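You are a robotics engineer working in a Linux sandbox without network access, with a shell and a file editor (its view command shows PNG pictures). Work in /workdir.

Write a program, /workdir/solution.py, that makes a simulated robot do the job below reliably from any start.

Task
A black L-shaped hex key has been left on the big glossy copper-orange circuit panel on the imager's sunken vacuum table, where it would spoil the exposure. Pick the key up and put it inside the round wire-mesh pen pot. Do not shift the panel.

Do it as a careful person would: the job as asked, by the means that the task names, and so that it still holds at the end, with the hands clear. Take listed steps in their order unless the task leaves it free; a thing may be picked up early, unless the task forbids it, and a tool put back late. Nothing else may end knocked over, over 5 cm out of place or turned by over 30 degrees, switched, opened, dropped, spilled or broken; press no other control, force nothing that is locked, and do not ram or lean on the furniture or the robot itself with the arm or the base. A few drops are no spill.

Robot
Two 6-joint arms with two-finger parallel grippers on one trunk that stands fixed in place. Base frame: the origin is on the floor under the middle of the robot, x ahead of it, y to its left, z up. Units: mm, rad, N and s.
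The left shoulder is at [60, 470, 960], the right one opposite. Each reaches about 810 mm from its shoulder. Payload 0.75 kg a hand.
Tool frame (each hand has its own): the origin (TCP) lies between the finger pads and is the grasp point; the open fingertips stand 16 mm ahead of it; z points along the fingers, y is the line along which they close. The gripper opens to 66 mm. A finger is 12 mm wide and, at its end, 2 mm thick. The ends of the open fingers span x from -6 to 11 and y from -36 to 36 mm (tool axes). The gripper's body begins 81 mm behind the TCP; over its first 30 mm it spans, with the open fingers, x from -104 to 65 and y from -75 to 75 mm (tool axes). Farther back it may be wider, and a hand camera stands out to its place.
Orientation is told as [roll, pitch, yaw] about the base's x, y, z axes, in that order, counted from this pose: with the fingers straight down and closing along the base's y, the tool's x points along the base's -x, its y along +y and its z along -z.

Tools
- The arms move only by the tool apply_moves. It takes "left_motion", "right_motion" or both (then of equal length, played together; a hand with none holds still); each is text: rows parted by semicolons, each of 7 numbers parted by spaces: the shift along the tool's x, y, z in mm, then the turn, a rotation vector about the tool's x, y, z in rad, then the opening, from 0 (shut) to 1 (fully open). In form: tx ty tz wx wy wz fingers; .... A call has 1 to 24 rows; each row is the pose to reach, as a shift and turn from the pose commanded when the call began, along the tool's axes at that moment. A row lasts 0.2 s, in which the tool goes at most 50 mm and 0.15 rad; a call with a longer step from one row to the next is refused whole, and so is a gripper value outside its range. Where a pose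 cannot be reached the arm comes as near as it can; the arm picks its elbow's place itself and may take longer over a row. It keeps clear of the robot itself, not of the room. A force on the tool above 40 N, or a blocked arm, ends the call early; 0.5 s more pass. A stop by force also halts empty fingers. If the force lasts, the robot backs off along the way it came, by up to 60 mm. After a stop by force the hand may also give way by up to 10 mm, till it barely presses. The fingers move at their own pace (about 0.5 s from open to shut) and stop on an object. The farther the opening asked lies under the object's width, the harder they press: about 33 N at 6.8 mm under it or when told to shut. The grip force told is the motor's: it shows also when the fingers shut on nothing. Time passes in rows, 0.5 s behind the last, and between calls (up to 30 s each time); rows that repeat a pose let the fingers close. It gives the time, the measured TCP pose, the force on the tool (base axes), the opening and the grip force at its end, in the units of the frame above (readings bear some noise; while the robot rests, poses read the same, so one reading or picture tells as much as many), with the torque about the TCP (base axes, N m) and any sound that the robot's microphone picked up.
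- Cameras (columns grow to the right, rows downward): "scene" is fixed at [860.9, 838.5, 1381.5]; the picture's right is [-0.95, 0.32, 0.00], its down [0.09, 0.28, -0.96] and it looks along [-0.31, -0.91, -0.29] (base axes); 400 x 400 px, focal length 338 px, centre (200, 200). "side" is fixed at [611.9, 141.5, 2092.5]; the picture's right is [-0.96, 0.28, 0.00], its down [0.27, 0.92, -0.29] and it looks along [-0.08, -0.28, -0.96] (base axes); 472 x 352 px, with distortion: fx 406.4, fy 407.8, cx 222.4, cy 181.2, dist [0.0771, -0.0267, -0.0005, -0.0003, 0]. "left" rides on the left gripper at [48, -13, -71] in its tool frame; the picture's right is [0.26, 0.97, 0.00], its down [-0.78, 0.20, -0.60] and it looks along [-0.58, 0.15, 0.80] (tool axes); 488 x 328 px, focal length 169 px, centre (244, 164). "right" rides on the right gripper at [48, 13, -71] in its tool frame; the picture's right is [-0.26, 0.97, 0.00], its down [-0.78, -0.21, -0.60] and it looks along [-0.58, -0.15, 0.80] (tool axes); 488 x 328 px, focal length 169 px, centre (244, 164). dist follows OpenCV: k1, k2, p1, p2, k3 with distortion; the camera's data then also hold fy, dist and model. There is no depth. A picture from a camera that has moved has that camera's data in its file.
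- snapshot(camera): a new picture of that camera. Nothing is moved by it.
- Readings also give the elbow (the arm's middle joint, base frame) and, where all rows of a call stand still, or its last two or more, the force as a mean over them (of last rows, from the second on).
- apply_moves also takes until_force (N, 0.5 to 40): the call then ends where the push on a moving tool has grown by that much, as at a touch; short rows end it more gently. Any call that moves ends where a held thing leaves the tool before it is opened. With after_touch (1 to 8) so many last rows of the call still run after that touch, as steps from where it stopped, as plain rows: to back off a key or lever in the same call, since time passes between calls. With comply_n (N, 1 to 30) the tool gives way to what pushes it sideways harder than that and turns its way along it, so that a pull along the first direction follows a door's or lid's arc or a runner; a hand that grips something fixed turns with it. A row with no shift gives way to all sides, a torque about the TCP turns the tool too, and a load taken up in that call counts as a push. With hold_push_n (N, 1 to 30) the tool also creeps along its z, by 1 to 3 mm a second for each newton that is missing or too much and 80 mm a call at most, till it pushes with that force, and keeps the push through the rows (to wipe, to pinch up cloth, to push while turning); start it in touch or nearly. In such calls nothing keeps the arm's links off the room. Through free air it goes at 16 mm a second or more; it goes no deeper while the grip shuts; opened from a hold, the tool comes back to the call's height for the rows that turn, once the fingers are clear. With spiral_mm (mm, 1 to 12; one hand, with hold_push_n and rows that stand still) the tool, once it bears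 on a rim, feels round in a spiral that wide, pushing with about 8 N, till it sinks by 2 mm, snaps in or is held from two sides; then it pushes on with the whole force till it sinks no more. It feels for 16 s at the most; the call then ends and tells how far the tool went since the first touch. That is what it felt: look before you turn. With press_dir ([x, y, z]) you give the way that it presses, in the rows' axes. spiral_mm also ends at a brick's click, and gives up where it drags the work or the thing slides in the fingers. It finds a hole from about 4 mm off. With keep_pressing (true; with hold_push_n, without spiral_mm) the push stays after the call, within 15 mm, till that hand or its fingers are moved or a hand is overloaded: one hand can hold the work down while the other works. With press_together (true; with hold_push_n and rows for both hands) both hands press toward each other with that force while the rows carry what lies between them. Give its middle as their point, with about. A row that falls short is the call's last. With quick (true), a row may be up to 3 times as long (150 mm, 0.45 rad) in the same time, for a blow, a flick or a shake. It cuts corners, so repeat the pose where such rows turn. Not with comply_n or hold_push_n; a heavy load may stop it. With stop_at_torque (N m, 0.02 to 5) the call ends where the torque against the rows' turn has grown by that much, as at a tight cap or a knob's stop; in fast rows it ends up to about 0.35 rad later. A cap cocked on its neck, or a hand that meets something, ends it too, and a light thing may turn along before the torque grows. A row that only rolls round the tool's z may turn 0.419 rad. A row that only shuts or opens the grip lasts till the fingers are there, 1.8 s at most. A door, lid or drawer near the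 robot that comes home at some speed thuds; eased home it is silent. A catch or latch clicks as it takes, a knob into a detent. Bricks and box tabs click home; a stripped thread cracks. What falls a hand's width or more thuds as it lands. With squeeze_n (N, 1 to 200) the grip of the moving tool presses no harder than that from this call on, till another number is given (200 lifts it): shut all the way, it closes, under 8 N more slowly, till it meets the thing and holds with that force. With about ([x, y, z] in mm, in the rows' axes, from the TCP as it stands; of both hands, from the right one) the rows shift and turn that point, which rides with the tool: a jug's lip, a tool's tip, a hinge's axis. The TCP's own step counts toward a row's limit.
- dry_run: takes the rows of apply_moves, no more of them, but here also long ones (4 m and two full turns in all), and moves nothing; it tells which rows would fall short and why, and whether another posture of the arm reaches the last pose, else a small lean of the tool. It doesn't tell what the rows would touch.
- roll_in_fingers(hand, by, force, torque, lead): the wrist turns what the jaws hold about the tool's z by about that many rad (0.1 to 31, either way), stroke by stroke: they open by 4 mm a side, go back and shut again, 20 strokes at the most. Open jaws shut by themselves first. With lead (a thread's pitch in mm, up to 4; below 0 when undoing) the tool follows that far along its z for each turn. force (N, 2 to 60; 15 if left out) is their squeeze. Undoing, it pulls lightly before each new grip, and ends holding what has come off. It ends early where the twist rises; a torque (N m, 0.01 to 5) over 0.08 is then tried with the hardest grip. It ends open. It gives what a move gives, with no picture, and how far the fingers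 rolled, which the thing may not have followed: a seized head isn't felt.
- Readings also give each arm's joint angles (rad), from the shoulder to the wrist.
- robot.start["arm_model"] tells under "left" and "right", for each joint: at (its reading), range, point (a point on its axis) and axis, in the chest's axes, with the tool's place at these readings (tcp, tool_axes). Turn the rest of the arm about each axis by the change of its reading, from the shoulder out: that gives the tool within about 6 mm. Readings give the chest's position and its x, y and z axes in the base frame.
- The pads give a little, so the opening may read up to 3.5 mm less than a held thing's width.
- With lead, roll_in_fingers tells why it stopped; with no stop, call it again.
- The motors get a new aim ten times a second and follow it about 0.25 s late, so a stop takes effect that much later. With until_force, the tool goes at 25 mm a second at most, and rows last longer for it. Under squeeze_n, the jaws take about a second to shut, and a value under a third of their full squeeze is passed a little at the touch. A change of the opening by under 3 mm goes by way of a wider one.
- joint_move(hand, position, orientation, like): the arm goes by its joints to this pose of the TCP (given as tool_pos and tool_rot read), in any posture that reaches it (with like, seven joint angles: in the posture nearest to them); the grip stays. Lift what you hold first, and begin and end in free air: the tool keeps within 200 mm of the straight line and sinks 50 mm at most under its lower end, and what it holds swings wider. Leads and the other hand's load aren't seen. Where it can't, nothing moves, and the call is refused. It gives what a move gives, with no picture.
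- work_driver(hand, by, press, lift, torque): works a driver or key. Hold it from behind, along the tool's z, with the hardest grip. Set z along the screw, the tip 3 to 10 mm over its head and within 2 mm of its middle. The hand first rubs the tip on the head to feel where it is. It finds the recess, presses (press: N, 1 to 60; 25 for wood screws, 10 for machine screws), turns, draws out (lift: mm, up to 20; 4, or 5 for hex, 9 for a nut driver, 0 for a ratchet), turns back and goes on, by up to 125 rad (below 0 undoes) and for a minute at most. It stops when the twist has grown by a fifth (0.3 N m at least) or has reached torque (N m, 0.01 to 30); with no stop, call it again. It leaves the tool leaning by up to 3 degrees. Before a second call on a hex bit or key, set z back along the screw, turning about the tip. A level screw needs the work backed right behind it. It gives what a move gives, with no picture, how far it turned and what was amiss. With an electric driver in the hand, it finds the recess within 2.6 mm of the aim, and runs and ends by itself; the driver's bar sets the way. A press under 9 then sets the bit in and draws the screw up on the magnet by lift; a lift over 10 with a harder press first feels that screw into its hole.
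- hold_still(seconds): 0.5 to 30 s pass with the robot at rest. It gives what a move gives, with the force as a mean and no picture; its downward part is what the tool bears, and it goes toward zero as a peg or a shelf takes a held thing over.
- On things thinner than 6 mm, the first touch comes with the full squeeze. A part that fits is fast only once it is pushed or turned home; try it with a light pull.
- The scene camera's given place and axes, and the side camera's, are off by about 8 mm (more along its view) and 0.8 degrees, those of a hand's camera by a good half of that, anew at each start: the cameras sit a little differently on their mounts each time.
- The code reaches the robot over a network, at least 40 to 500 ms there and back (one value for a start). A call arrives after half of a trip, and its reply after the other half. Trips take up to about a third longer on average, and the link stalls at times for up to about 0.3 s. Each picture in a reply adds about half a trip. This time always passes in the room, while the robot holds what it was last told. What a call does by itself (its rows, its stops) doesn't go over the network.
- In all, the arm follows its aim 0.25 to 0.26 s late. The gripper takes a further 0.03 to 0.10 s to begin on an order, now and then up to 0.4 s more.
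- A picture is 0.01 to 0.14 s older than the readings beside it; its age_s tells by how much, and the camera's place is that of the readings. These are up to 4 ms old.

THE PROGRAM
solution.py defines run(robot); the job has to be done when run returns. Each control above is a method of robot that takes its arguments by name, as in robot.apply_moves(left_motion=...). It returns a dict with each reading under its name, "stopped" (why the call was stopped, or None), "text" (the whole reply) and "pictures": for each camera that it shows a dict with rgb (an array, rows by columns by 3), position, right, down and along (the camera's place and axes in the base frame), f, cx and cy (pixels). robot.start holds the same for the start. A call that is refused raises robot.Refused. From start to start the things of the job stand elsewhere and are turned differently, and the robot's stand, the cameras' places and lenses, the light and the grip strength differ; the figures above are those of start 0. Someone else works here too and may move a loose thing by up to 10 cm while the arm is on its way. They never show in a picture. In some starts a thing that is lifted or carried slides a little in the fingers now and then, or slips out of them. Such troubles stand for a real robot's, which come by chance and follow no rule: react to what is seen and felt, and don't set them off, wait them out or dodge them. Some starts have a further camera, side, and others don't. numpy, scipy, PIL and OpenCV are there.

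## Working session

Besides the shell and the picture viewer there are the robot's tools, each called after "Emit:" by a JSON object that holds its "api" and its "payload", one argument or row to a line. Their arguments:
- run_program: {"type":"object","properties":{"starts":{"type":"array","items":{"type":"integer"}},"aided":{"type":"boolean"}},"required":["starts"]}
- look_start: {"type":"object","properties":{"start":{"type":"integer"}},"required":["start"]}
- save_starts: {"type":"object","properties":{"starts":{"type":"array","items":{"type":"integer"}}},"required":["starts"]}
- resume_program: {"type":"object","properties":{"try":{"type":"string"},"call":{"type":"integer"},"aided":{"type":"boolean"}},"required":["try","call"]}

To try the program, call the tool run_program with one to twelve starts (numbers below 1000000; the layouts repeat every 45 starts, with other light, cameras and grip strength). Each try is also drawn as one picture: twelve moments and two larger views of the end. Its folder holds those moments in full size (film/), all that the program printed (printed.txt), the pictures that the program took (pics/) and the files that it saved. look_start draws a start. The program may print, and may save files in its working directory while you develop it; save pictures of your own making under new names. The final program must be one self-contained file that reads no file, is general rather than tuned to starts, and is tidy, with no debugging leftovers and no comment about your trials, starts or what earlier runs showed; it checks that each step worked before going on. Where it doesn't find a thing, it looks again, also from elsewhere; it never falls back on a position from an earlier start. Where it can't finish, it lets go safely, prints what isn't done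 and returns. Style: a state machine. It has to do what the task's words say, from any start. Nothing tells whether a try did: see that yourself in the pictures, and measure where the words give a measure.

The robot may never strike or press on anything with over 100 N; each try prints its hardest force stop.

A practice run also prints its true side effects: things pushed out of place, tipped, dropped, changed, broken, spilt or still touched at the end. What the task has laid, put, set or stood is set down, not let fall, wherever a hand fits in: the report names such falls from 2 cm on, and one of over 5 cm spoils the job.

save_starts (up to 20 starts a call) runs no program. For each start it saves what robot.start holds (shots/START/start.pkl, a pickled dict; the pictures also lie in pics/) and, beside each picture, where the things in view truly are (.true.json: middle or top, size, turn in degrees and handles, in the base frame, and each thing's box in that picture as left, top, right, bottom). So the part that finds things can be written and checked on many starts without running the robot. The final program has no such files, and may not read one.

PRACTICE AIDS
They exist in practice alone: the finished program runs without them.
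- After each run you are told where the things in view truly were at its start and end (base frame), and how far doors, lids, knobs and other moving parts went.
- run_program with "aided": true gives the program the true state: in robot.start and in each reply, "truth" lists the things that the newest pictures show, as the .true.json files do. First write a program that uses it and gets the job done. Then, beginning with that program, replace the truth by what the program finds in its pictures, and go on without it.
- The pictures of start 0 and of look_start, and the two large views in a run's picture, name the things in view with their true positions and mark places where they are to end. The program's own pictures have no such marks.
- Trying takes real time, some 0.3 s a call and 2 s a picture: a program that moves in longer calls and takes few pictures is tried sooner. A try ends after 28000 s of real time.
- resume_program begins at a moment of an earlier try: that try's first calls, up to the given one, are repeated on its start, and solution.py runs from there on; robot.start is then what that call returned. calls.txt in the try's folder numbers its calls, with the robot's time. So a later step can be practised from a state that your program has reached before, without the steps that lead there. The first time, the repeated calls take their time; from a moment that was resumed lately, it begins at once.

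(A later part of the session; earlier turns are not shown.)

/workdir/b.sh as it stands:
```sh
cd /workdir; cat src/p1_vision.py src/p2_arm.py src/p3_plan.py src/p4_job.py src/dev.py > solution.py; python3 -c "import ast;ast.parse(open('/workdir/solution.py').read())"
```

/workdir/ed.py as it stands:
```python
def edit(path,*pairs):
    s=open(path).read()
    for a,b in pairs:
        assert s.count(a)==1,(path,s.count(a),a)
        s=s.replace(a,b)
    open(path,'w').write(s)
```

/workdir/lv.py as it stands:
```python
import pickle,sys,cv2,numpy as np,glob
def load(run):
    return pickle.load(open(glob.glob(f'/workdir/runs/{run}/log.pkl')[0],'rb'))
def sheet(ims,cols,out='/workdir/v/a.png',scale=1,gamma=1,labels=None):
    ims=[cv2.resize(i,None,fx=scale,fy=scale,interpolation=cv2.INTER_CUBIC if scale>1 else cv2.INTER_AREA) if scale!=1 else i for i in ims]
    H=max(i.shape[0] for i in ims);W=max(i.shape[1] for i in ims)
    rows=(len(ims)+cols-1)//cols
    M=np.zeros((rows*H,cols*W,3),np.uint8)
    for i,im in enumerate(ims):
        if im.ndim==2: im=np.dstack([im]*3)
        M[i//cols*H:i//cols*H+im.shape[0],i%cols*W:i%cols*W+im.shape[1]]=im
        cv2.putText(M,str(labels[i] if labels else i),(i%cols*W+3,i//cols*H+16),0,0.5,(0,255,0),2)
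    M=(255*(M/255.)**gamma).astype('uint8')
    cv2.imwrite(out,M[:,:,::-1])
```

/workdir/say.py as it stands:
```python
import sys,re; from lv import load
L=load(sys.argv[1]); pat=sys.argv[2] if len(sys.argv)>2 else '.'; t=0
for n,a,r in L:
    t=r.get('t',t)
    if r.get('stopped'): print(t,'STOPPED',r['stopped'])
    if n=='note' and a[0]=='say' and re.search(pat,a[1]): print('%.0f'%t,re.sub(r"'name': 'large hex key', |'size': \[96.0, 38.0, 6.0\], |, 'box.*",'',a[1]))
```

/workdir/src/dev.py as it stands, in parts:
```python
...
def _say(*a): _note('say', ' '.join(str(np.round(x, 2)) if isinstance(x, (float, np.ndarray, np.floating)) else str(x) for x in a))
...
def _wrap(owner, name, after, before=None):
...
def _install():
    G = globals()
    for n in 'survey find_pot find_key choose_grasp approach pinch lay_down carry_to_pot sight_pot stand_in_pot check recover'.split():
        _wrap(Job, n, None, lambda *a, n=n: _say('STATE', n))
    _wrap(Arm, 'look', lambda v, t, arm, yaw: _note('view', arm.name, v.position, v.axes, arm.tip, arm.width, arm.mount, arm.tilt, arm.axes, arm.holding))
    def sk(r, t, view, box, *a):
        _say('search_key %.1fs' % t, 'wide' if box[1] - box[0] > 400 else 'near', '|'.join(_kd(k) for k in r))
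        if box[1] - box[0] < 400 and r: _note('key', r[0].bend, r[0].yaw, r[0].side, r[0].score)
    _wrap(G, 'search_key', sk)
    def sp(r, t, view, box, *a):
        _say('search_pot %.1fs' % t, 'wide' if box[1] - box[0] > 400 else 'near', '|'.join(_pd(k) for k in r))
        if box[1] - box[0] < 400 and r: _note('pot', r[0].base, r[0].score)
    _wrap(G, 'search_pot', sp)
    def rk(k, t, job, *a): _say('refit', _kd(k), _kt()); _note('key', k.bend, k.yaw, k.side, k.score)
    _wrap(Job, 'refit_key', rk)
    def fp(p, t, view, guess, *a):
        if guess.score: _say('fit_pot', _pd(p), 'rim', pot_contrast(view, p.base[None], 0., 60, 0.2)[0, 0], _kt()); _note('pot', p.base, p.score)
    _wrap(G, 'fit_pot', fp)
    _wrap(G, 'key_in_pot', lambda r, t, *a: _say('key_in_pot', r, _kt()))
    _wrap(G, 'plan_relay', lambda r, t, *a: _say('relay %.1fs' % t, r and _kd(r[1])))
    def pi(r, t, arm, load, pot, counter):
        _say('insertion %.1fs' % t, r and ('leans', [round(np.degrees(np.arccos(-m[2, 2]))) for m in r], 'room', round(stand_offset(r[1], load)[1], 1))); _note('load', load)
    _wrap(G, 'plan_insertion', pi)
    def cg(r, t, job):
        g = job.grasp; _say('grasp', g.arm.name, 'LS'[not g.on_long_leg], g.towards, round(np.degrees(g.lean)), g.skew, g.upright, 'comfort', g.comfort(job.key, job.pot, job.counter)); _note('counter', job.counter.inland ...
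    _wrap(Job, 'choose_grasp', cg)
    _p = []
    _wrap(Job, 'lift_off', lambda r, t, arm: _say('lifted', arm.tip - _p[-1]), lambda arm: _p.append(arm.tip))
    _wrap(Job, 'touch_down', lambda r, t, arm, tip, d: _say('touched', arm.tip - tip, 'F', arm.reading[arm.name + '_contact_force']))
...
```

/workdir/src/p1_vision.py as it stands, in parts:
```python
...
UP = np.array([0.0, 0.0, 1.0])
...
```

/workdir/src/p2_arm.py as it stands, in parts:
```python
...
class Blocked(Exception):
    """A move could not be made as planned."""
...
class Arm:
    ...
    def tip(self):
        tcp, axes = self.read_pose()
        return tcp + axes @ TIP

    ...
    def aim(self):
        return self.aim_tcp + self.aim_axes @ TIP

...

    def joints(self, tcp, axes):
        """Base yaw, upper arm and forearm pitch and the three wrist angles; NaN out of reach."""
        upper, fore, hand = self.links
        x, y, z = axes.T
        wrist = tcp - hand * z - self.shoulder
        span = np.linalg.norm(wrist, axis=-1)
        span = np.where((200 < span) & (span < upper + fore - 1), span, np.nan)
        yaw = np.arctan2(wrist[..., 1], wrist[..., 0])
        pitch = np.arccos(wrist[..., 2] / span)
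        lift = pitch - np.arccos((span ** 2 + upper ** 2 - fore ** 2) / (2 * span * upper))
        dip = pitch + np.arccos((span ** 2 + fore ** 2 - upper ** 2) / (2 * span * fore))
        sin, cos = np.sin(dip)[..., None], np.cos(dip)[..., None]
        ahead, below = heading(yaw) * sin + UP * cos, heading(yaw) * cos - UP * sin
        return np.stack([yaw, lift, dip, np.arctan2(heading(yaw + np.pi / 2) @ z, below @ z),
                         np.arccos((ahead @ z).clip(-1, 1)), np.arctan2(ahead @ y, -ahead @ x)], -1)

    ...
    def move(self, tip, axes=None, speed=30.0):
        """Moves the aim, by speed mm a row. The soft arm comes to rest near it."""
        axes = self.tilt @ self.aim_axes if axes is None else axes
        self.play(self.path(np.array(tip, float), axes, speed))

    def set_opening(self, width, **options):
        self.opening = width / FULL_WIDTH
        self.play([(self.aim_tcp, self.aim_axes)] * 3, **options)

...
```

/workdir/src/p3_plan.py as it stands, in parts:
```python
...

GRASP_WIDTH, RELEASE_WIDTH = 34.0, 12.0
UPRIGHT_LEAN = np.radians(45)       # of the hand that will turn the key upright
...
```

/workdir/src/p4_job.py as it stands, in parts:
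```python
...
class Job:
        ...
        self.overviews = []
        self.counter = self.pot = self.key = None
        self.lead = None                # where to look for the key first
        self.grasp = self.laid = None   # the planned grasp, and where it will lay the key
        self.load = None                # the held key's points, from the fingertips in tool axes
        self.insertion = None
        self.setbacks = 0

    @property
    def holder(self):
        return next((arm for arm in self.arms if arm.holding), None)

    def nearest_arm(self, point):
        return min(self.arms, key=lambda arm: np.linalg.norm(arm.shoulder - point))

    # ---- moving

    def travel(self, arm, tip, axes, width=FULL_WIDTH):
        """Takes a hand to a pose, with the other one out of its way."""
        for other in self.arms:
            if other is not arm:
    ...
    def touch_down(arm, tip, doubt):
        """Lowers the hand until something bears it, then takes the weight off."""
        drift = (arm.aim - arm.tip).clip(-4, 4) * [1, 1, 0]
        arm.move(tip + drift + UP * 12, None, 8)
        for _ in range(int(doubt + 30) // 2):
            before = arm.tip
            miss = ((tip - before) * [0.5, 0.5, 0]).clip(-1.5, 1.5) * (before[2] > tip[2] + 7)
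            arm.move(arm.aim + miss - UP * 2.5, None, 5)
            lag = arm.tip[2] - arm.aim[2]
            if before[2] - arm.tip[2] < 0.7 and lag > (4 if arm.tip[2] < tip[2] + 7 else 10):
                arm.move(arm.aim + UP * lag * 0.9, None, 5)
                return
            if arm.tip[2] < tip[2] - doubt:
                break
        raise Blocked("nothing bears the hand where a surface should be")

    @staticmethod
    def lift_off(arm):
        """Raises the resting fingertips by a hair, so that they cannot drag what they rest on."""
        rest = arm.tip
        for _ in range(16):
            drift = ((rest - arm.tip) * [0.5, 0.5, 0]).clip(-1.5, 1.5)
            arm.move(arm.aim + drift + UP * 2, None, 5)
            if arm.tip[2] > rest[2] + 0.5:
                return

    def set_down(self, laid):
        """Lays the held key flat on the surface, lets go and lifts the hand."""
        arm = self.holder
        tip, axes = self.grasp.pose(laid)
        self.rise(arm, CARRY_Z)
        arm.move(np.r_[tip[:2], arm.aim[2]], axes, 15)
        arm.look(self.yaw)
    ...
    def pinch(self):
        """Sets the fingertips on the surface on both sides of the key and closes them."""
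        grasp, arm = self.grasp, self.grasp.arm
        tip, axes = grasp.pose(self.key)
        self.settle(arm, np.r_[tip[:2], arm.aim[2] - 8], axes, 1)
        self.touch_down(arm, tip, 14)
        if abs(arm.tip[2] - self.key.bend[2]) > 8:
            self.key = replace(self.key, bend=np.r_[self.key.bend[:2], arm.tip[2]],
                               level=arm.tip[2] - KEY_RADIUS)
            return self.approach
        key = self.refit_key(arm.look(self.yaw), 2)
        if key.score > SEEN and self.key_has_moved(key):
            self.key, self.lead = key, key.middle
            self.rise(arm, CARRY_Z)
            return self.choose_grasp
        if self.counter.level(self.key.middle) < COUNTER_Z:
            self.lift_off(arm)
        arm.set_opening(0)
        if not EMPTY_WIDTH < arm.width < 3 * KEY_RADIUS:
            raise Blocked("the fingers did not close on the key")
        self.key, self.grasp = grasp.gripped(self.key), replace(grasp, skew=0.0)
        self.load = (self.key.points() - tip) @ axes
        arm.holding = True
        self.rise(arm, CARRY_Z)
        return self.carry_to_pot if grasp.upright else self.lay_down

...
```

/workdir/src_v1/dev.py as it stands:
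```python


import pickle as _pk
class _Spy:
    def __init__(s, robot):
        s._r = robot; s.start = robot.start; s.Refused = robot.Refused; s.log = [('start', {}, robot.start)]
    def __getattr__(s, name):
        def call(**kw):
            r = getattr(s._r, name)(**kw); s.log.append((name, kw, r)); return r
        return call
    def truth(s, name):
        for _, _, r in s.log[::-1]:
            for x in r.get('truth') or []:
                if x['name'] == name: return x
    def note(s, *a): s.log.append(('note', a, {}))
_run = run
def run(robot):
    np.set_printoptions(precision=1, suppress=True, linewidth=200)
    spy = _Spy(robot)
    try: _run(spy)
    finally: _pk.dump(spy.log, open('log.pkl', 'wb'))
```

```bash
cd /workdir && cat > e_.py <<'E'
from ed import edit
edit('src/p4_job.py',
('''        """Lowers the hand until something bears it, then takes the weight off."""
        drift = (arm.aim - arm.tip).clip(-4, 4) * [1, 1, 0]
        arm.move(tip + drift + UP * 12, None, 8)
        for _ in range(int(doubt + 30) // 2):
            before = arm.tip
            miss = ((tip - before) * [0.5, 0.5, 0]).clip(-1.5, 1.5) * (before[2] > tip[2] + 7)
            arm.move(arm.aim + miss - UP * 2.5, None, 5)
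            lag = arm.tip[2] - arm.aim[2]
            if before[2] - arm.tip[2] < 0.7 and lag > (4 if arm.tip[2] < tip[2] + 7 else 10):
                arm.move(arm.aim + UP * lag * 0.9, None, 5)
                return
            if arm.tip[2] < tip[2] - doubt:
                break
        raise Blocked("nothing bears the hand where a surface should be")

    @staticmethod
    def lift_off(arm):
        """Raises the resting fingertips by a hair, so that they cannot drag what they rest on."""
        rest = arm.tip
        for _ in range(16):
            drift = ((rest - arm.tip) * [0.5, 0.5, 0]).clip(-1.5, 1.5)
            arm.move(arm.aim + drift + UP * 2, None, 5)
            if arm.tip[2] > rest[2] + 0.5:
                return
''','''        """Lowers the hand until something bears it, then takes the weight off.

        The joints' friction also stalls the hand for a step or two, but without the force
        growing. Gives the aim at which the hand pressed.
        """
        drift = (arm.aim - arm.tip).clip(-4, 4) * [1, 1, 0]
        arm.move(tip + drift + UP * 12, None, 8)
        heights, forces = [np.inf] * 3 + [arm.tip[2]], [arm.support]
        while arm.aim[2] > tip[2] - doubt - 25 and heights[-1] > tip[2] - doubt:
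            miss = ((tip - arm.tip) * [0.5, 0.5, 0]).clip(-1.5, 1.5) * (heights[-1] > tip[2] + 8)
            arm.move(arm.aim + miss - UP * 2.5, None, 5)
            heights.append(arm.tip[2])
            forces.append(arm.support)
            borne = forces[-1] > np.percentile(forces, 30) + 3 and heights[-3] - heights[-1] < 1
            if borne or heights[-5] - heights[-1] < 0.8:
                pressing = arm.aim
                arm.move(pressing + UP * 0.9 * max(heights[-1] - pressing[2], 5), None, 5)
                return pressing
        raise Blocked("nothing bears the hand where a surface should be")

    @staticmethod
    def close_in(arm, pressing):
        """Brings resting fingers up to the key just off the panel, so as not to drag that."""
        rest, resting = arm.tip, arm.aim
        while arm.tip[2] < rest[2] + 0.5 and arm.aim[2] < resting[2] + 30:
            drift = ((rest - arm.tip) * [0.5, 0.5, 0]).clip(-1.5, 1.5)
            arm.move(arm.aim + drift + UP * 2, None, 5)
        arm.set_opening(SNUG_WIDTH)
        arm.move(pressing + UP * 2, None, 4)
        arm.move(resting, None, 5)
'''),
('''        self.touch_down(arm, tip, 14)
''','''        pressing = self.touch_down(arm, tip, 14)
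'''),
('''            self.lift_off(arm)
''','''            self.close_in(arm, pressing)
'''))
edit('src/p3_plan.py',('GRASP_WIDTH, RELEASE_WIDTH = 34.0, 12.0','GRASP_WIDTH, SNUG_WIDTH, RELEASE_WIDTH = 34.0, 8.5, 12.0'))
edit('src/p2_arm.py',('''    def joints(self, tcp, axes):''','''    @property
    def support(self):
        return self.reading[self.name + "_contact_force"][2]

    def joints(self, tcp, axes):'''))
edit('src/dev.py',("_wrap(Job, 'lift_off', lambda r, t, arm: _say('lifted', arm.tip - _p[-1]), lambda arm: _p.append(arm.tip))","_wrap(Job, 'close_in', lambda r, t, arm, p: _say('lifted', arm.tip - _p[-1]), lambda arm, p: _p.append(arm.tip))"))
E
python3 e_.py && bash b.sh
```

```text
(no output)
```

Emit:
{"api": "run_program", "payload": {
  "starts": [21,22,23,24,25,26,27,28,29],
  "aided": true
}}

```text
start 21: the program ran to its end; ended at 187 s after 134 calls; force stops 0; side effects: none; picture: runs/013_start21/film.png
truly, at the start (base frame, mm): large hex key middle [645.0, -80.0, 877.0], turned -90.0 degrees; pen pot middle [450.0, 327.0, 949.0], turned 55.0 degrees; circuit panel middle [789.0, -210.0, 873.0], turned -90.0 degrees; cordless mouse middle [448.0, -720.0, 920.0], turned -96.0 degrees; hard mouse mat middle [456.0, -747.0, 901.0], turned -89.0 degrees; vacuum switch middle [350.0, -670.0, 801.0], turned to 0.0 degrees (shut 0.0, open 90.0)
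truly, at the end (base frame, mm): large hex key middle [440.0, 326.0, 945.0], turned 78.0 degrees; pen pot middle [447.0, 329.0, 949.0], turned 54.0 degrees; circuit panel middle [789.0, -210.0, 873.0], turned -90.0 degrees; cordless mouse middle [448.0, -720.0, 920.0], turned -96.0 degrees; hard mouse mat middle [456.0, -747.0, 901.0], turned -89.0 degrees; vacuum switch middle [350.0, -670.0, 801.0], turned to 0.0 degrees (shut 0.0, open 90.0)
truly, parts that move: vacuum switch turns from 0 (shut) to 90 (open) degrees: 0 at the start, 0 to 0 on the way, 0 at the end; vacuum table slides from 0 (shut) to 760 (open) mm: 0 at the start, 0 to 0 on the way, 0 at the end
The hex key stands in the pen pot.

start 22: the program ran to its end; ended at 264 s after 180 calls; force stops 0; side effects: none; picture: runs/013_start22/film.png
truly, at the start (base frame, mm): large hex key middle [547.0, -153.0, 878.0], turned -90.0 degrees; pen pot middle [348.0, 147.0, 949.0], turned 25.0 degrees; circuit panel middle [691.0, -283.0, 874.0], turned -90.0 degrees; cordless mouse middle [398.0, -720.0, 920.0], turned -96.0 degrees; hard mouse mat middle [406.0, -747.0, 901.0], turned -89.0 degrees; vacuum switch middle [300.0, -670.0, 801.0], turned to 0.0 degrees (shut 0.0, open 90.0)
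truly, at the end (base frame, mm): large hex key middle [329.0, 144.0, 951.0], turned 40.0 degrees; pen pot middle [345.0, 152.0, 949.0], turned 25.0 degrees; circuit panel middle [691.0, -283.0, 874.0], turned -90.0 degrees; cordless mouse middle [398.0, -720.0, 920.0], turned -96.0 degrees; hard mouse mat middle [406.0, -747.0, 901.0], turned -89.0 degrees; vacuum switch middle [300.0, -670.0, 801.0], turned to 0.0 degrees (shut 0.0, open 90.0)
truly, parts that move: vacuum switch turns from 0 (shut) to 90 (open) degrees: 0 at the start, 0 to 0 on the way, 0 at the end; vacuum table slides from 0 (shut) to 760 (open) mm: 0 at the start, 0 to 0 on the way, 0 at the end
The hex key stands in the pen pot.

start 23: the program ran to its end; ended at 403 s after 304 calls; force stops 0; side effects: hex key on the floor; hex key was dropped, not set down; picture: runs/013_start23/film.png
truly, at the start (base frame, mm): large hex key middle [685.0, -130.0, 877.0], turned -90.0 degrees; pen pot middle [506.0, 82.0, 950.0], turned 144.0 degrees; circuit panel middle [829.0, -260.0, 873.0], turned -90.0 degrees; cordless mouse middle [448.0, -770.0, 920.0], turned -96.0 degrees; hard mouse mat middle [455.0, -797.0, 901.0], turned -89.0 degrees; vacuum switch middle [350.0, -720.0, 801.0], turned to 0.0 degrees (shut 0.0, open 90.0); imager start button middle [353.0, -820.0, 800.0], slid to -0.0 (shut 0.0, open 4.0)
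truly, at the end (base frame, mm): pen pot middle [506.0, 82.0, 950.0], turned 144.0 degrees; circuit panel middle [829.0, -260.0, 873.0], turned -90.0 degrees; cordless mouse middle [448.0, -770.0, 920.0], turned -96.0 degrees
truly, parts that move: vacuum switch turns from 0 (shut) to 90 (open) degrees: 0 at the start, 0 to 0 on the way, 0 at the end; imager start button slides from 0 (shut) to 4 (open) mm: -0 at the start, -0 to -0 on the way, -0 at the end; vacuum table slides from 0 (shut) to 760 (open) mm: 0 at the start, 0 to 0 on the way, 0 at the end
Not done: the hex key is not in the pen pot; the hex key was not found.

start 24: the program ran to its end; ended at 174 s after 129 calls; force stops 0; side effects: none; picture: runs/013_start24/film.png
truly, at the start (base frame, mm): large hex key middle [619.0, -130.0, 877.0], turned -90.0 degrees; pen pot middle [380.0, 71.0, 949.0], turned -169.0 degrees; circuit panel middle [763.0, -260.0, 873.0], turned -90.0 degrees
truly, at the end (base frame, mm): large hex key middle [366.0, 60.0, 952.0], turned 45.0 degrees; pen pot middle [380.0, 72.0, 949.0], turned -168.0 degrees; circuit panel middle [763.0, -260.0, 873.0], turned -90.0 degrees; cordless mouse middle [398.0, -770.0, 920.0], turned -96.0 degrees; hard mouse mat middle [406.0, -797.0, 901.0], turned -89.0 degrees; vacuum switch middle [300.0, -720.0, 801.0], turned to 0.0 degrees (shut 0.0, open 90.0)
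truly, parts that move: vacuum switch turns from 0 (shut) to 90 (open) degrees: 0 at the start, 0 to 0 on the way, 0 at the end; vacuum table slides from 0 (shut) to 760 (open) mm: 0 at the start, 0 to 0 on the way, 0 at the end
The hex key stands in the pen pot.

start 25: the program ran to its end; ended at 169 s after 117 calls; force stops 0; side effects: none; picture: runs/013_start25/film.png
truly, at the start (base frame, mm): large hex key middle [602.0, -130.0, 878.0], turned -90.0 degrees; pen pot middle [444.0, 184.0, 949.0], turned -112.0 degrees; circuit panel middle [746.0, -260.0, 874.0], turned -90.0 degrees; cordless mouse middle [448.0, -770.0, 920.0], turned -96.0 degrees; vacuum switch middle [350.0, -720.0, 801.0], turned to 0.0 degrees (shut 0.0, open 90.0); hard mouse mat middle [456.0, -797.0, 901.0], turned -89.0 degrees
truly, at the end (base frame, mm): large hex key middle [427.0, 171.0, 952.0], turned 31.0 degrees; pen pot middle [444.0, 184.0, 949.0], turned -112.0 degrees; circuit panel middle [746.0, -260.0, 874.0], turned -90.0 degrees; cordless mouse middle [448.0, -770.0, 920.0], turned -96.0 degrees; hard mouse mat middle [456.0, -797.0, 901.0], turned -89.0 degrees
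truly, parts that move: vacuum switch turns from 0 (shut) to 90 (open) degrees: 0 at the start, 0 to 0 on the way, 0 at the end; vacuum table slides from 0 (shut) to 760 (open) mm: 0 at the start, 0 to 0 on the way, -0 at the end
The hex key stands in the pen pot.

start 26: the program ran to its end; ended at 240 s after 173 calls; force stops 0; side effects: none; picture: runs/013_start26/film.png
truly, at the start (base frame, mm): large hex key middle [497.0, 5.0, 878.0], turned -90.0 degrees; pen pot middle [479.0, 403.0, 949.0], turned 111.0 degrees; circuit panel middle [641.0, -125.0, 874.0], turned -90.0 degrees; cordless mouse middle [348.0, -570.0, 920.0], turned -96.0 degrees; hard mouse mat middle [356.0, -597.0, 901.0], turned -89.0 degrees; vacuum switch middle [250.0, -520.0, 801.0], turned to 0.0 degrees (shut 0.0, open 90.0)
truly, at the end (base frame, mm): large hex key middle [500.0, 411.0, 952.0], turned -142.0 degrees; pen pot middle [479.0, 403.0, 949.0], turned 111.0 degrees; circuit panel middle [641.0, -125.0, 874.0], turned -90.0 degrees; cordless mouse middle [348.0, -570.0, 920.0], turned -96.0 degrees; hard mouse mat middle [356.0, -597.0, 901.0], turned -89.0 degrees; vacuum switch middle [250.0, -520.0, 801.0], turned to 0.0 degrees (shut 0.0, open 90.0)
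truly, parts that move: vacuum switch turns from 0 (shut) to 90 (open) degrees: 0 at the start, 0 to 0 on the way, 0 at the end; vacuum table slides from 0 (shut) to 760 (open) mm: 0 at the start, 0 to 0 on the way, 0 at the end
The hex key stands in the pen pot.

start 27: the program ran to its end; ended at 188 s after 142 calls; force stops 0; side effects: none; picture: runs/013_start27/film.png
truly, at the start (base frame, mm): large hex key middle [597.0, -115.0, 878.0], turned -90.0 degrees; pen pot middle [526.0, 295.0, 949.0], turned -91.0 degrees; circuit panel middle [741.0, -245.0, 874.0], turned -90.0 degrees; cordless mouse middle [448.0, -720.0, 920.0], turned -96.0 degrees; hard mouse mat middle [456.0, -747.0, 901.0], turned -89.0 degrees; vacuum switch middle [350.0, -670.0, 801.0], turned to 0.0 degrees (shut 0.0, open 90.0)
truly, at the end (base frame, mm): large hex key middle [546.0, 295.0, 951.0], turned -162.0 degrees; pen pot middle [526.0, 295.0, 949.0], turned -90.0 degrees; circuit panel middle [741.0, -245.0, 874.0], turned -90.0 degrees; cordless mouse middle [448.0, -720.0, 920.0], turned -96.0 degrees; hard mouse mat middle [456.0, -747.0, 901.0], turned -89.0 degrees; vacuum switch middle [350.0, -670.0, 801.0], turned to 0.0 degrees (shut 0.0, open 90.0)
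truly, parts that move: vacuum switch turns from 0 (shut) to 90 (open) degrees: 0 at the start, 0 to 0 on the way, 0 at the end; vacuum table slides from 0 (shut) to 760 (open) mm: 0 at the start, 0 to 0 on the way, 0 at the end
The hex key stands in the pen pot.

start 28: the program ran to its end; ended at 223 s after 171 calls; force stops 0; side effects: none; picture: runs/013_start28/film.png
truly, at the start (base frame, mm): large hex key middle [547.0, -124.0, 878.0], turned -90.0 degrees; pen pot middle [387.0, 264.0, 949.0], turned -89.0 degrees; circuit panel middle [691.0, -254.0, 874.0], turned -90.0 degrees; cordless mouse middle [398.0, -720.0, 920.0], turned -96.0 degrees; hard mouse mat middle [406.0, -747.0, 901.0], turned -89.0 degrees; vacuum switch middle [300.0, -670.0, 801.0], turned to 0.0 degrees (shut 0.0, open 90.0)
truly, at the end (base frame, mm): large hex key middle [388.0, 256.0, 945.0], turned -161.0 degrees; pen pot middle [384.0, 260.0, 949.0], turned -91.0 degrees; circuit panel middle [691.0, -254.0, 874.0], turned -90.0 degrees; cordless mouse middle [398.0, -720.0, 920.0], turned -96.0 degrees; hard mouse mat middle [406.0, -747.0, 901.0], turned -89.0 degrees; vacuum switch middle [300.0, -670.0, 801.0], turned to 0.0 degrees (shut 0.0, open 90.0)
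truly, parts that move: vacuum switch turns from 0 (shut) to 90 (open) degrees: 0 at the start, 0 to 0 on the way, 0 at the end; vacuum table slides from 0 (shut) to 760 (open) mm: 0 at the start, 0 to 0 on the way, 0 at the end
The hex key stands in the pen pot.

start 29: the program ran to its end; ended at 174 s after 121 calls; force stops 0; side effects: none; picture: runs/013_start29/film.png
truly, at the start (base frame, mm): large hex key middle [622.0, -80.0, 877.0], turned -90.0 degrees; pen pot middle [441.0, 152.0, 949.0], turned -57.0 degrees; circuit panel middle [766.0, -210.0, 873.0], turned -90.0 degrees; cordless mouse middle [398.0, -720.0, 920.0], turned -96.0 degrees; hard mouse mat middle [406.0, -747.0, 901.0], turned -89.0 degrees; vacuum switch middle [300.0, -670.0, 801.0], turned to 0.0 degrees (shut 0.0, open 90.0)
truly, at the end (base frame, mm): large hex key middle [454.0, 144.0, 950.0], turned 168.0 degrees; pen pot middle [441.0, 152.0, 949.0], turned -57.0 degrees; circuit panel middle [766.0, -210.0, 873.0], turned -90.0 degrees; cordless mouse middle [398.0, -720.0, 920.0], turned -96.0 degrees; hard mouse mat middle [406.0, -747.0, 901.0], turned -89.0 degrees; vacuum switch middle [300.0, -670.0, 801.0], turned to 0.0 degrees (shut 0.0, open 90.0)
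truly, parts that move: vacuum switch turns from 0 (shut) to 90 (open) degrees: 0 at the start, 0 to 0 on the way, 0 at the end; vacuum table slides from 0 (shut) to 760 (open) mm: 0 at the start, 0 to 0 on the way, 0 at the end
The hex key stands in the pen pot.
```

```bash
cd /workdir && python3 summ2.py '013*' | cut -c1-700; python3 say.py 013_start23 | head -70 | cut -c1-220
```

```text
013_start21 186s FIND_P@10 P0.78 FIND_K@20 |r S 1 40 0 c0.3 .65 .68 .62 T[1.5,-0.2,4.1] .41 L[1.8,0.6,-0.1] T[1.,2.1,-5.,] .82 |l L -1 45 0 c1.0 .74 .78 .78 T[1.2,-0.6,3.5] .41 P0.78 rim0.85 T[-2.4,-2.6,-6.8] P0.73 area496 {'pen': [-3.0, 2.0, -1.0]}
013_start22 264s FIND_P@13 P0.44 P0.50 FIND_K@30 |r L 1 19 0 c0.93 .58 .10 FIND_K@74 |r S 1 25 0 c0.59 .46 .50 .58 T[,2.4,0.8,-10.1] .45 .52 .49 T[1.5,1.7,0.1] .35 L[0.1,1.7,-0.1] T[1.1,0.7,-1.,] .87 |l L -1 45 0 c0.78 .91 .85 .82 T[-0.,-1.9,3.3] .53 P0.38 rim0.55 T[-0.2,-2.2,-9.7] P0.43 area293 {'pen': [-3.0, 5.0, 0.0]}
013_start23 403s FIND_P@12 P0.62 FIND_K@23 |r S 1 40 0.2 c0.28 .65 .16 FIND_K@81 |r S 1 25 0 c0.39 .52 .62 .54 T[2.9,1.3,5.1] .46 L[0.2,-0.3,-0.4] T[1.2,2.7,-1.5] .82 |l L -1 45 0 c0.51 .81 .76 .76 T[-0.,0.9,3.2] .60 STOP(stopped in row 7 (left hand): the held thing left the tool; ) EXC carry_to_pot Slipped() RECOVE@180 FIND_K@182 |l L -1 45 0 c0.55 .84 .78 .76 T[2.7,-0.9,2.2] .63 EXC pinch Slipped() RECOVE@207 FIND_K@210 |l L -1 45 0 c0.33 .88 .78 .78 T[1.8,-1.,1.4] .62 STOP(stopped in row 12 (left hand): the held thing left the tool;) EXC carry_to_pot Slipped() RECOVE@240 FIND_K@242 EXC find_key GiveUp('the hex key was not found') {}
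013_start24 174s FIND_P@13 P0.72 FIND_K@24 |r S 1 31 0 c0.73 .52 .39 .34 T[0.8,-1.5,2.5] .43 L[0.4,0.3,-0.3] T[0.5,0.2,0.2] .90 |l L -1 45 0 c0.72 .90 .81 .77 T[-0.5,-2.6,2.6] .61 P0.68 rim0.83 T[0.2,-2.2,5.8] P0.69 area373 {'pen': [0.0, 1.0, 1.0]}
013_start25 169s FIND_P@11 P0.81 FIND_K@21 |r L 1 46 0 c0.52 .80 .79 .78 T[0.4,1.4,0.6] .62 L[0.8,2.2,-0.3] STOP(stopped in row 15 (right hand): the held thing left the tool) EXC lay_down Slipped() RECOVE@93 FIND_K@95 |l L -1 45 0 c0.41 .88 .85 .85 T[1.8,0.,4.,] .47 P0.74 rim0.91 T[-0.4,-1.1,9.4] P0.51 area287 {}
013_start26 240s FIND_P@10 P0.81 FIND_K@20 |r L 1 34 0 c1.0 .81 .21 FIND_K@58 |r L 1 34 0 c1.0 .75 .75 .75 T[0.1,1.9,0.1] .63 L[0.5,-0.1,-0.3] T[2.1,1.4,0.7] .96 |l L -1 45 0 c1.0 .94 .85 .86 T[-0.3,0.1,3.5] .67 EXC pinch Slipped() RECOVE@168 FIND_K@169 |l L -1 45 0 c1.0 .94 .88 .87 T[1.3,-0.8,3.5] .67 P0.64 rim0.96 T[0.5,2.1,-1.1] P0.42 area231 {}
013_start27 188s FIND_P@10 P0.81 FIND_K@19 |r L 1 34 -0.2 c0.67 .74 .70 .62 T[1.3,2.,1.8] .42 L[0.2,0.5,0.2] T[0.3,2.,-3.1] .95 |l L -1 45 0 c0.92 .94 .62 |l L -1 45 0 c1.0 .95 |l L -1 45 0 c1.0 .95 .89 .89 T[0.1,-0.4,3.2] .58 P0.63 rim0.96 T[0.7,3.2,-0.9] P0.67 area261 {'pen': [0.0, 0.0, 1.0]}
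013_start28 223s FIND_P@10 P0.40 P0.81 FIND_K@23 |r L 1 19 0 c0.69 .70 .17 FIND_K@59 |r S 1 19 0 c1.0 .69 .62 .61 T[1.7,1.1,0.8] .60 L[0.1,-0.1,-0.3] T[0.5,0.8,1.1] .90 |l L -1 45 0 c1.0 .94 .88 .88 T[-0.7,0.,1.8] .62 P0.59 rim0.91 T[0.7,3.7,-9.,] P0.70 area547 {'pen': [-3.0, -4.0, -2.0]}
013_start29 174s FIND_P@10 P0.64 FIND_K@22 |r S 1 37 0 c0.56 .72 .65 .66 T[2.6,0.6,2.3] .63 L[0.7,0.2,-0.1] T[1.7,1.,-0.6] .92 |l L -1 45 0 c0.63 .96 .89 .89 T[0.5,-0.7,3.,] .65 P0.69 rim0.89 T[0.2,1.6,10.6] P0.72 area398 {}
0 STATE survey
12 STATE find_pot
12 search_pot 0.7s wide [521.  87. 910.] s0.81|[322. 297. 892.] s0.09|[627.  -4. 902.] s-0.01
12 search_pot 0.8s wide [512.  62. 897.] s0.51|[753. -29. 900.] s0.36|[ 401. -209.  899.] s0.36
12 search_pot 0.8s wide [512.  76. 890.] s0.68|[732.   7. 895.] s0.25|[781.   7. 895.] s0.19
12 search_pot 0.8s wide [504.  78. 912.] s0.53|[571. 475. 896.] s0.06|[653. 483. 900.] s0.05
12 search_pot 0.8s wide [ 651. -502.  907.] s0.11|[510.  84. 897.] s0.11|[ 707. -408.  899.] s-0.05
12 search_pot 0.7s wide [525. 102. 879.] s0.43|[510. -55. 899.] s0.10|[596. -53. 902.] s-0.11
23 search_pot 0.4s near [502.  80. 903.] s0.62|[597.  23. 893.] s0.02|[633.  24. 896.] s0.01
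23 STATE find_key
23 search_key 2.7s wide [ 670. -192.  877.] 89 -1 s0.74|[558. -32. 874.] 350 -1 s0.11|[ 407. -109.  900.] 112 -1 s0.07|[ 489. -100.  904.] 173 +1 s0.03|[467. -81. 878.] 273 -1 s-0.06
23 search_key 2.6s wide [ 672. -195.  877.] 90 -1 s0.55|[482. -28. 876.] 264 +1 s0.09|[477. -35. 876.] 6 +1 s0.07|[472.  -6. 877.] 275 +1 s-0.06|[476.  -8. 877.] 3 -1 s-0.14
23 search_key 2.5s wide [348. 452. 904.] 269 -1 s0.22|[674.   4. 897.] 119 -1 s0.06|[654.  66. 902.] 159 +1 s-0.02|[678.   4. 878.] 2 +1 s-0.05|[750.   2. 877.] 3 -1 s-0.20
23 search_key 2.9s wide [ 667. -180.  876.] 89 -1 s0.73|[ 828. -395.  878.] 132 -1 s0.25|[636.   5. 873.] 183 -1 s0.24|[630.   8. 878.] 356 +1 s0.05|[622. -28. 875.] 77 +1 s-0.10
23 search_key 2.9s wide [ 672. -179.  873.] 89 -1 s0.30|[533. 113. 897.] 75 +1 s0.27|[ 295. -460.  902.] 2 +1 s0.22|[466.  65. 904.] 60 -1 s-0.01|[484. 117. 903.] 266 +1 s-0.03
23 search_key 2.9s wide [ 671. -178.  875.] 90 -1 s0.63|[572. -18. 878.] 4 -1 s0.07|[499. -12. 875.] 358 +1 s-0.01|[491.  10. 878.] 3 -1 s-0.05|[729.  16. 873.] 183 -1 s-0.19
48 search_key 0.9s near [ 672. -175.  872.] 87 -1 s0.41|[ 661. -143.  886.] 179 +1 s0.33|[ 665. -113.  880.] 273 +1 s0.19|[525.  14. 884.] 355 +1 s-0.08|[513.  -2. 873.] 353 -1 s-0.09
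56 search_key 0.8s near [490. 126. 909.] 323 -1 s0.19|[489.  25. 902.] 25 +1 s0.07|[579.  30. 874.] 208 -1 s-0.01|[465. -49. 905.] 90 -1 s-0.10|[459.  -0. 878.] 7 +1 s-0.20
64 search_key 0.9s near [474. -10. 874.] 359 +1 s0.39|[477.  25. 869.] 356 -1 s0.31|[485.  46. 899.] 6 +1 s0.12|[486.  14. 908.] 96 -1 s0.05|[632.  -7. 874.] 184 +1 s0.01
70 search_key 0.9s near [ 670. -176.  876.] 90 -1 s0.74|[802. -14. 874.] 178 -1 s-0.01|[603.  -9. 872.] 357 +1 s-0.04|[660.  18. 876.] 357 +1 s-0.05|[598.  16. 876.] 1 -1 s-0.08
70 STATE choose_grasp
70 relay 2.2s [ 420. -180.  903.] 120 -1 s0.00
70 grasp right S 1 40 0.2 False comfort 0.28
70 STATE approach
78 refit [ 675. -175.  870.] 92 -1 s0.65 TRUE [685.0, -130.0, 877.0] yaw -90.0 tilt 0
81 search_key 0.8s near [692. -58. 872.] 247 -1 s0.33|[ 647. -204.  874.] 74 -1 s0.31|[ 634. -227.  873.] 311 +1 s0.30|[765. -35. 876.] 168 -1 s-0.06|[847.  71. 859.] 167 -1 s-0.13
81 refit [ 682. -167.  866.] 90 -1 s0.16 TRUE [639.0, -167.0, 877.0] yaw -89.0 tilt 0
81 STATE find_key
89 search_key 0.9s near [ 624. -211.  875.] 90 -1 s0.54|[708.  20. 875.] 183 -1 s-0.08|[528.  11. 879.] 4 -1 s-0.08|[530.  15. 876.] 4 -1 s-0.14|[902.  21. 876.] 185 -1 s-0.34
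94 search_key 0.9s near [ 623. -214.  876.] 90 -1 s0.67|[ 620. -188.  875.] 86 +1 s0.22|[ 619. -212.  874.] 343 +1 s0.19|[474. -10. 876.] 353 -1 s0.14|[473.  13. 877.] 272 -1 s0.03
94 STATE choose_grasp
94 relay 4.1s [440. -10. 903.] 140 -1 s0.00
94 grasp right S 1 25 0 False comfort 0.39
94 STATE approach
106 refit [ 620. -211.  875.] 83 -1 s0.52 TRUE [639.0, -167.0, 877.0] yaw -89.0 tilt 0
108 refit [ 625. -214.  876.] 90 -1 s0.62 TRUE [639.0, -167.0, 877.0] yaw -89.0 tilt 0
110 refit [ 622. -213.  873.] 90 -1 s0.54 TRUE [639.0, -167.0, 877.0] yaw -89.0 tilt 0
110 STATE pinch
117 touched [2.9 1.3 5.1] F [10.8, 4.9, 7.8]
117 refit [ 627. -214.  872.] 92 -1 s0.46 TRUE [639.0, -167.0, 877.0] yaw -89.0 tilt 0
123 lifted [ 0.2 -0.3 -0.4]
129 STATE lay_down
142 touched [ 1.2  2.7 -1.5] F [-5.4, -6.9, 3.1]
147 refit [443.  -6. 898.] 141 -1 s0.82 TRUE [414.0, 33.0, 903.0] yaw -39.0 tilt 0
147 STATE choose_grasp
147 grasp left L -1 45 0 True comfort 0.51
147 STATE approach
158 refit [436. -28. 904.] 141 -1 s0.81 TRUE [414.0, 33.0, 903.0] yaw -39.0 tilt 0
161 refit [432. -27. 904.] 141 -1 s0.76 TRUE [414.0, 33.0, 903.0] yaw -39.0 tilt 0
162 refit [433. -27. 904.] 141 -1 s0.76 TRUE [414.0, 33.0, 903.0] yaw -39.0 tilt 0
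162 STATE pinch
174 touched [-0.   0.9  3.2] F [3.0, 0.3, -1.1]
174 refit [429. -27. 905.] 142 -1 s0.60 TRUE [414.0, 33.0, 903.0] yaw -39.0 tilt 0
178 STATE carry_to_pot
178 insertion 0.1s ('leans', [40, 40], 'room', 11.5)
180.1 STOPPED stopped in row 7 (left hand): the held thing left the tool; the commanded pose is now the measured one
180 EXC carry_to_pot Slipped()
180 STATE recover
182 STATE find_key
186 search_key 0.8s near [424.  -3. 902.] 142 -1 s0.85|[486.   4. 880.] 273 +1 s0.18|[399.  -6. 901.] 17 +1 s0.18|[432.  24. 902.] 355 -1 s0.01|[463.   1. 875.] 1 +1 s-0.03
186 STATE choose_grasp
186 grasp left L -1 45 0 True comfort 0.55
186 STATE approach
192 refit [420. -16. 905.] 143 -1 s0.84 TRUE [399.0, 44.0, 903.0] yaw -37.0 tilt 0
194 refit [417. -16. 905.] 143 -1 s0.78 TRUE [399.0, 44.0, 903.0] yaw -37.0 tilt 0
195 refit [415. -15. 905.] 143 -1 s0.76 TRUE [399.0, 44.0, 903.0] yaw -37.0 tilt 0
195 STATE pinch
204 touched [ 2.7 -0.9  2.2] F [1.1, 0.8, 3.1]
204 refit [413. -16. 904.] 143 -1 s0.63 TRUE [399.0, 44.0, 903.0] yaw -37.0 tilt 0
207 EXC pinch Slipped()Exception ignored on flushing sys.stdout:
BrokenPipeError: [Errno 32] Broken pipe
```

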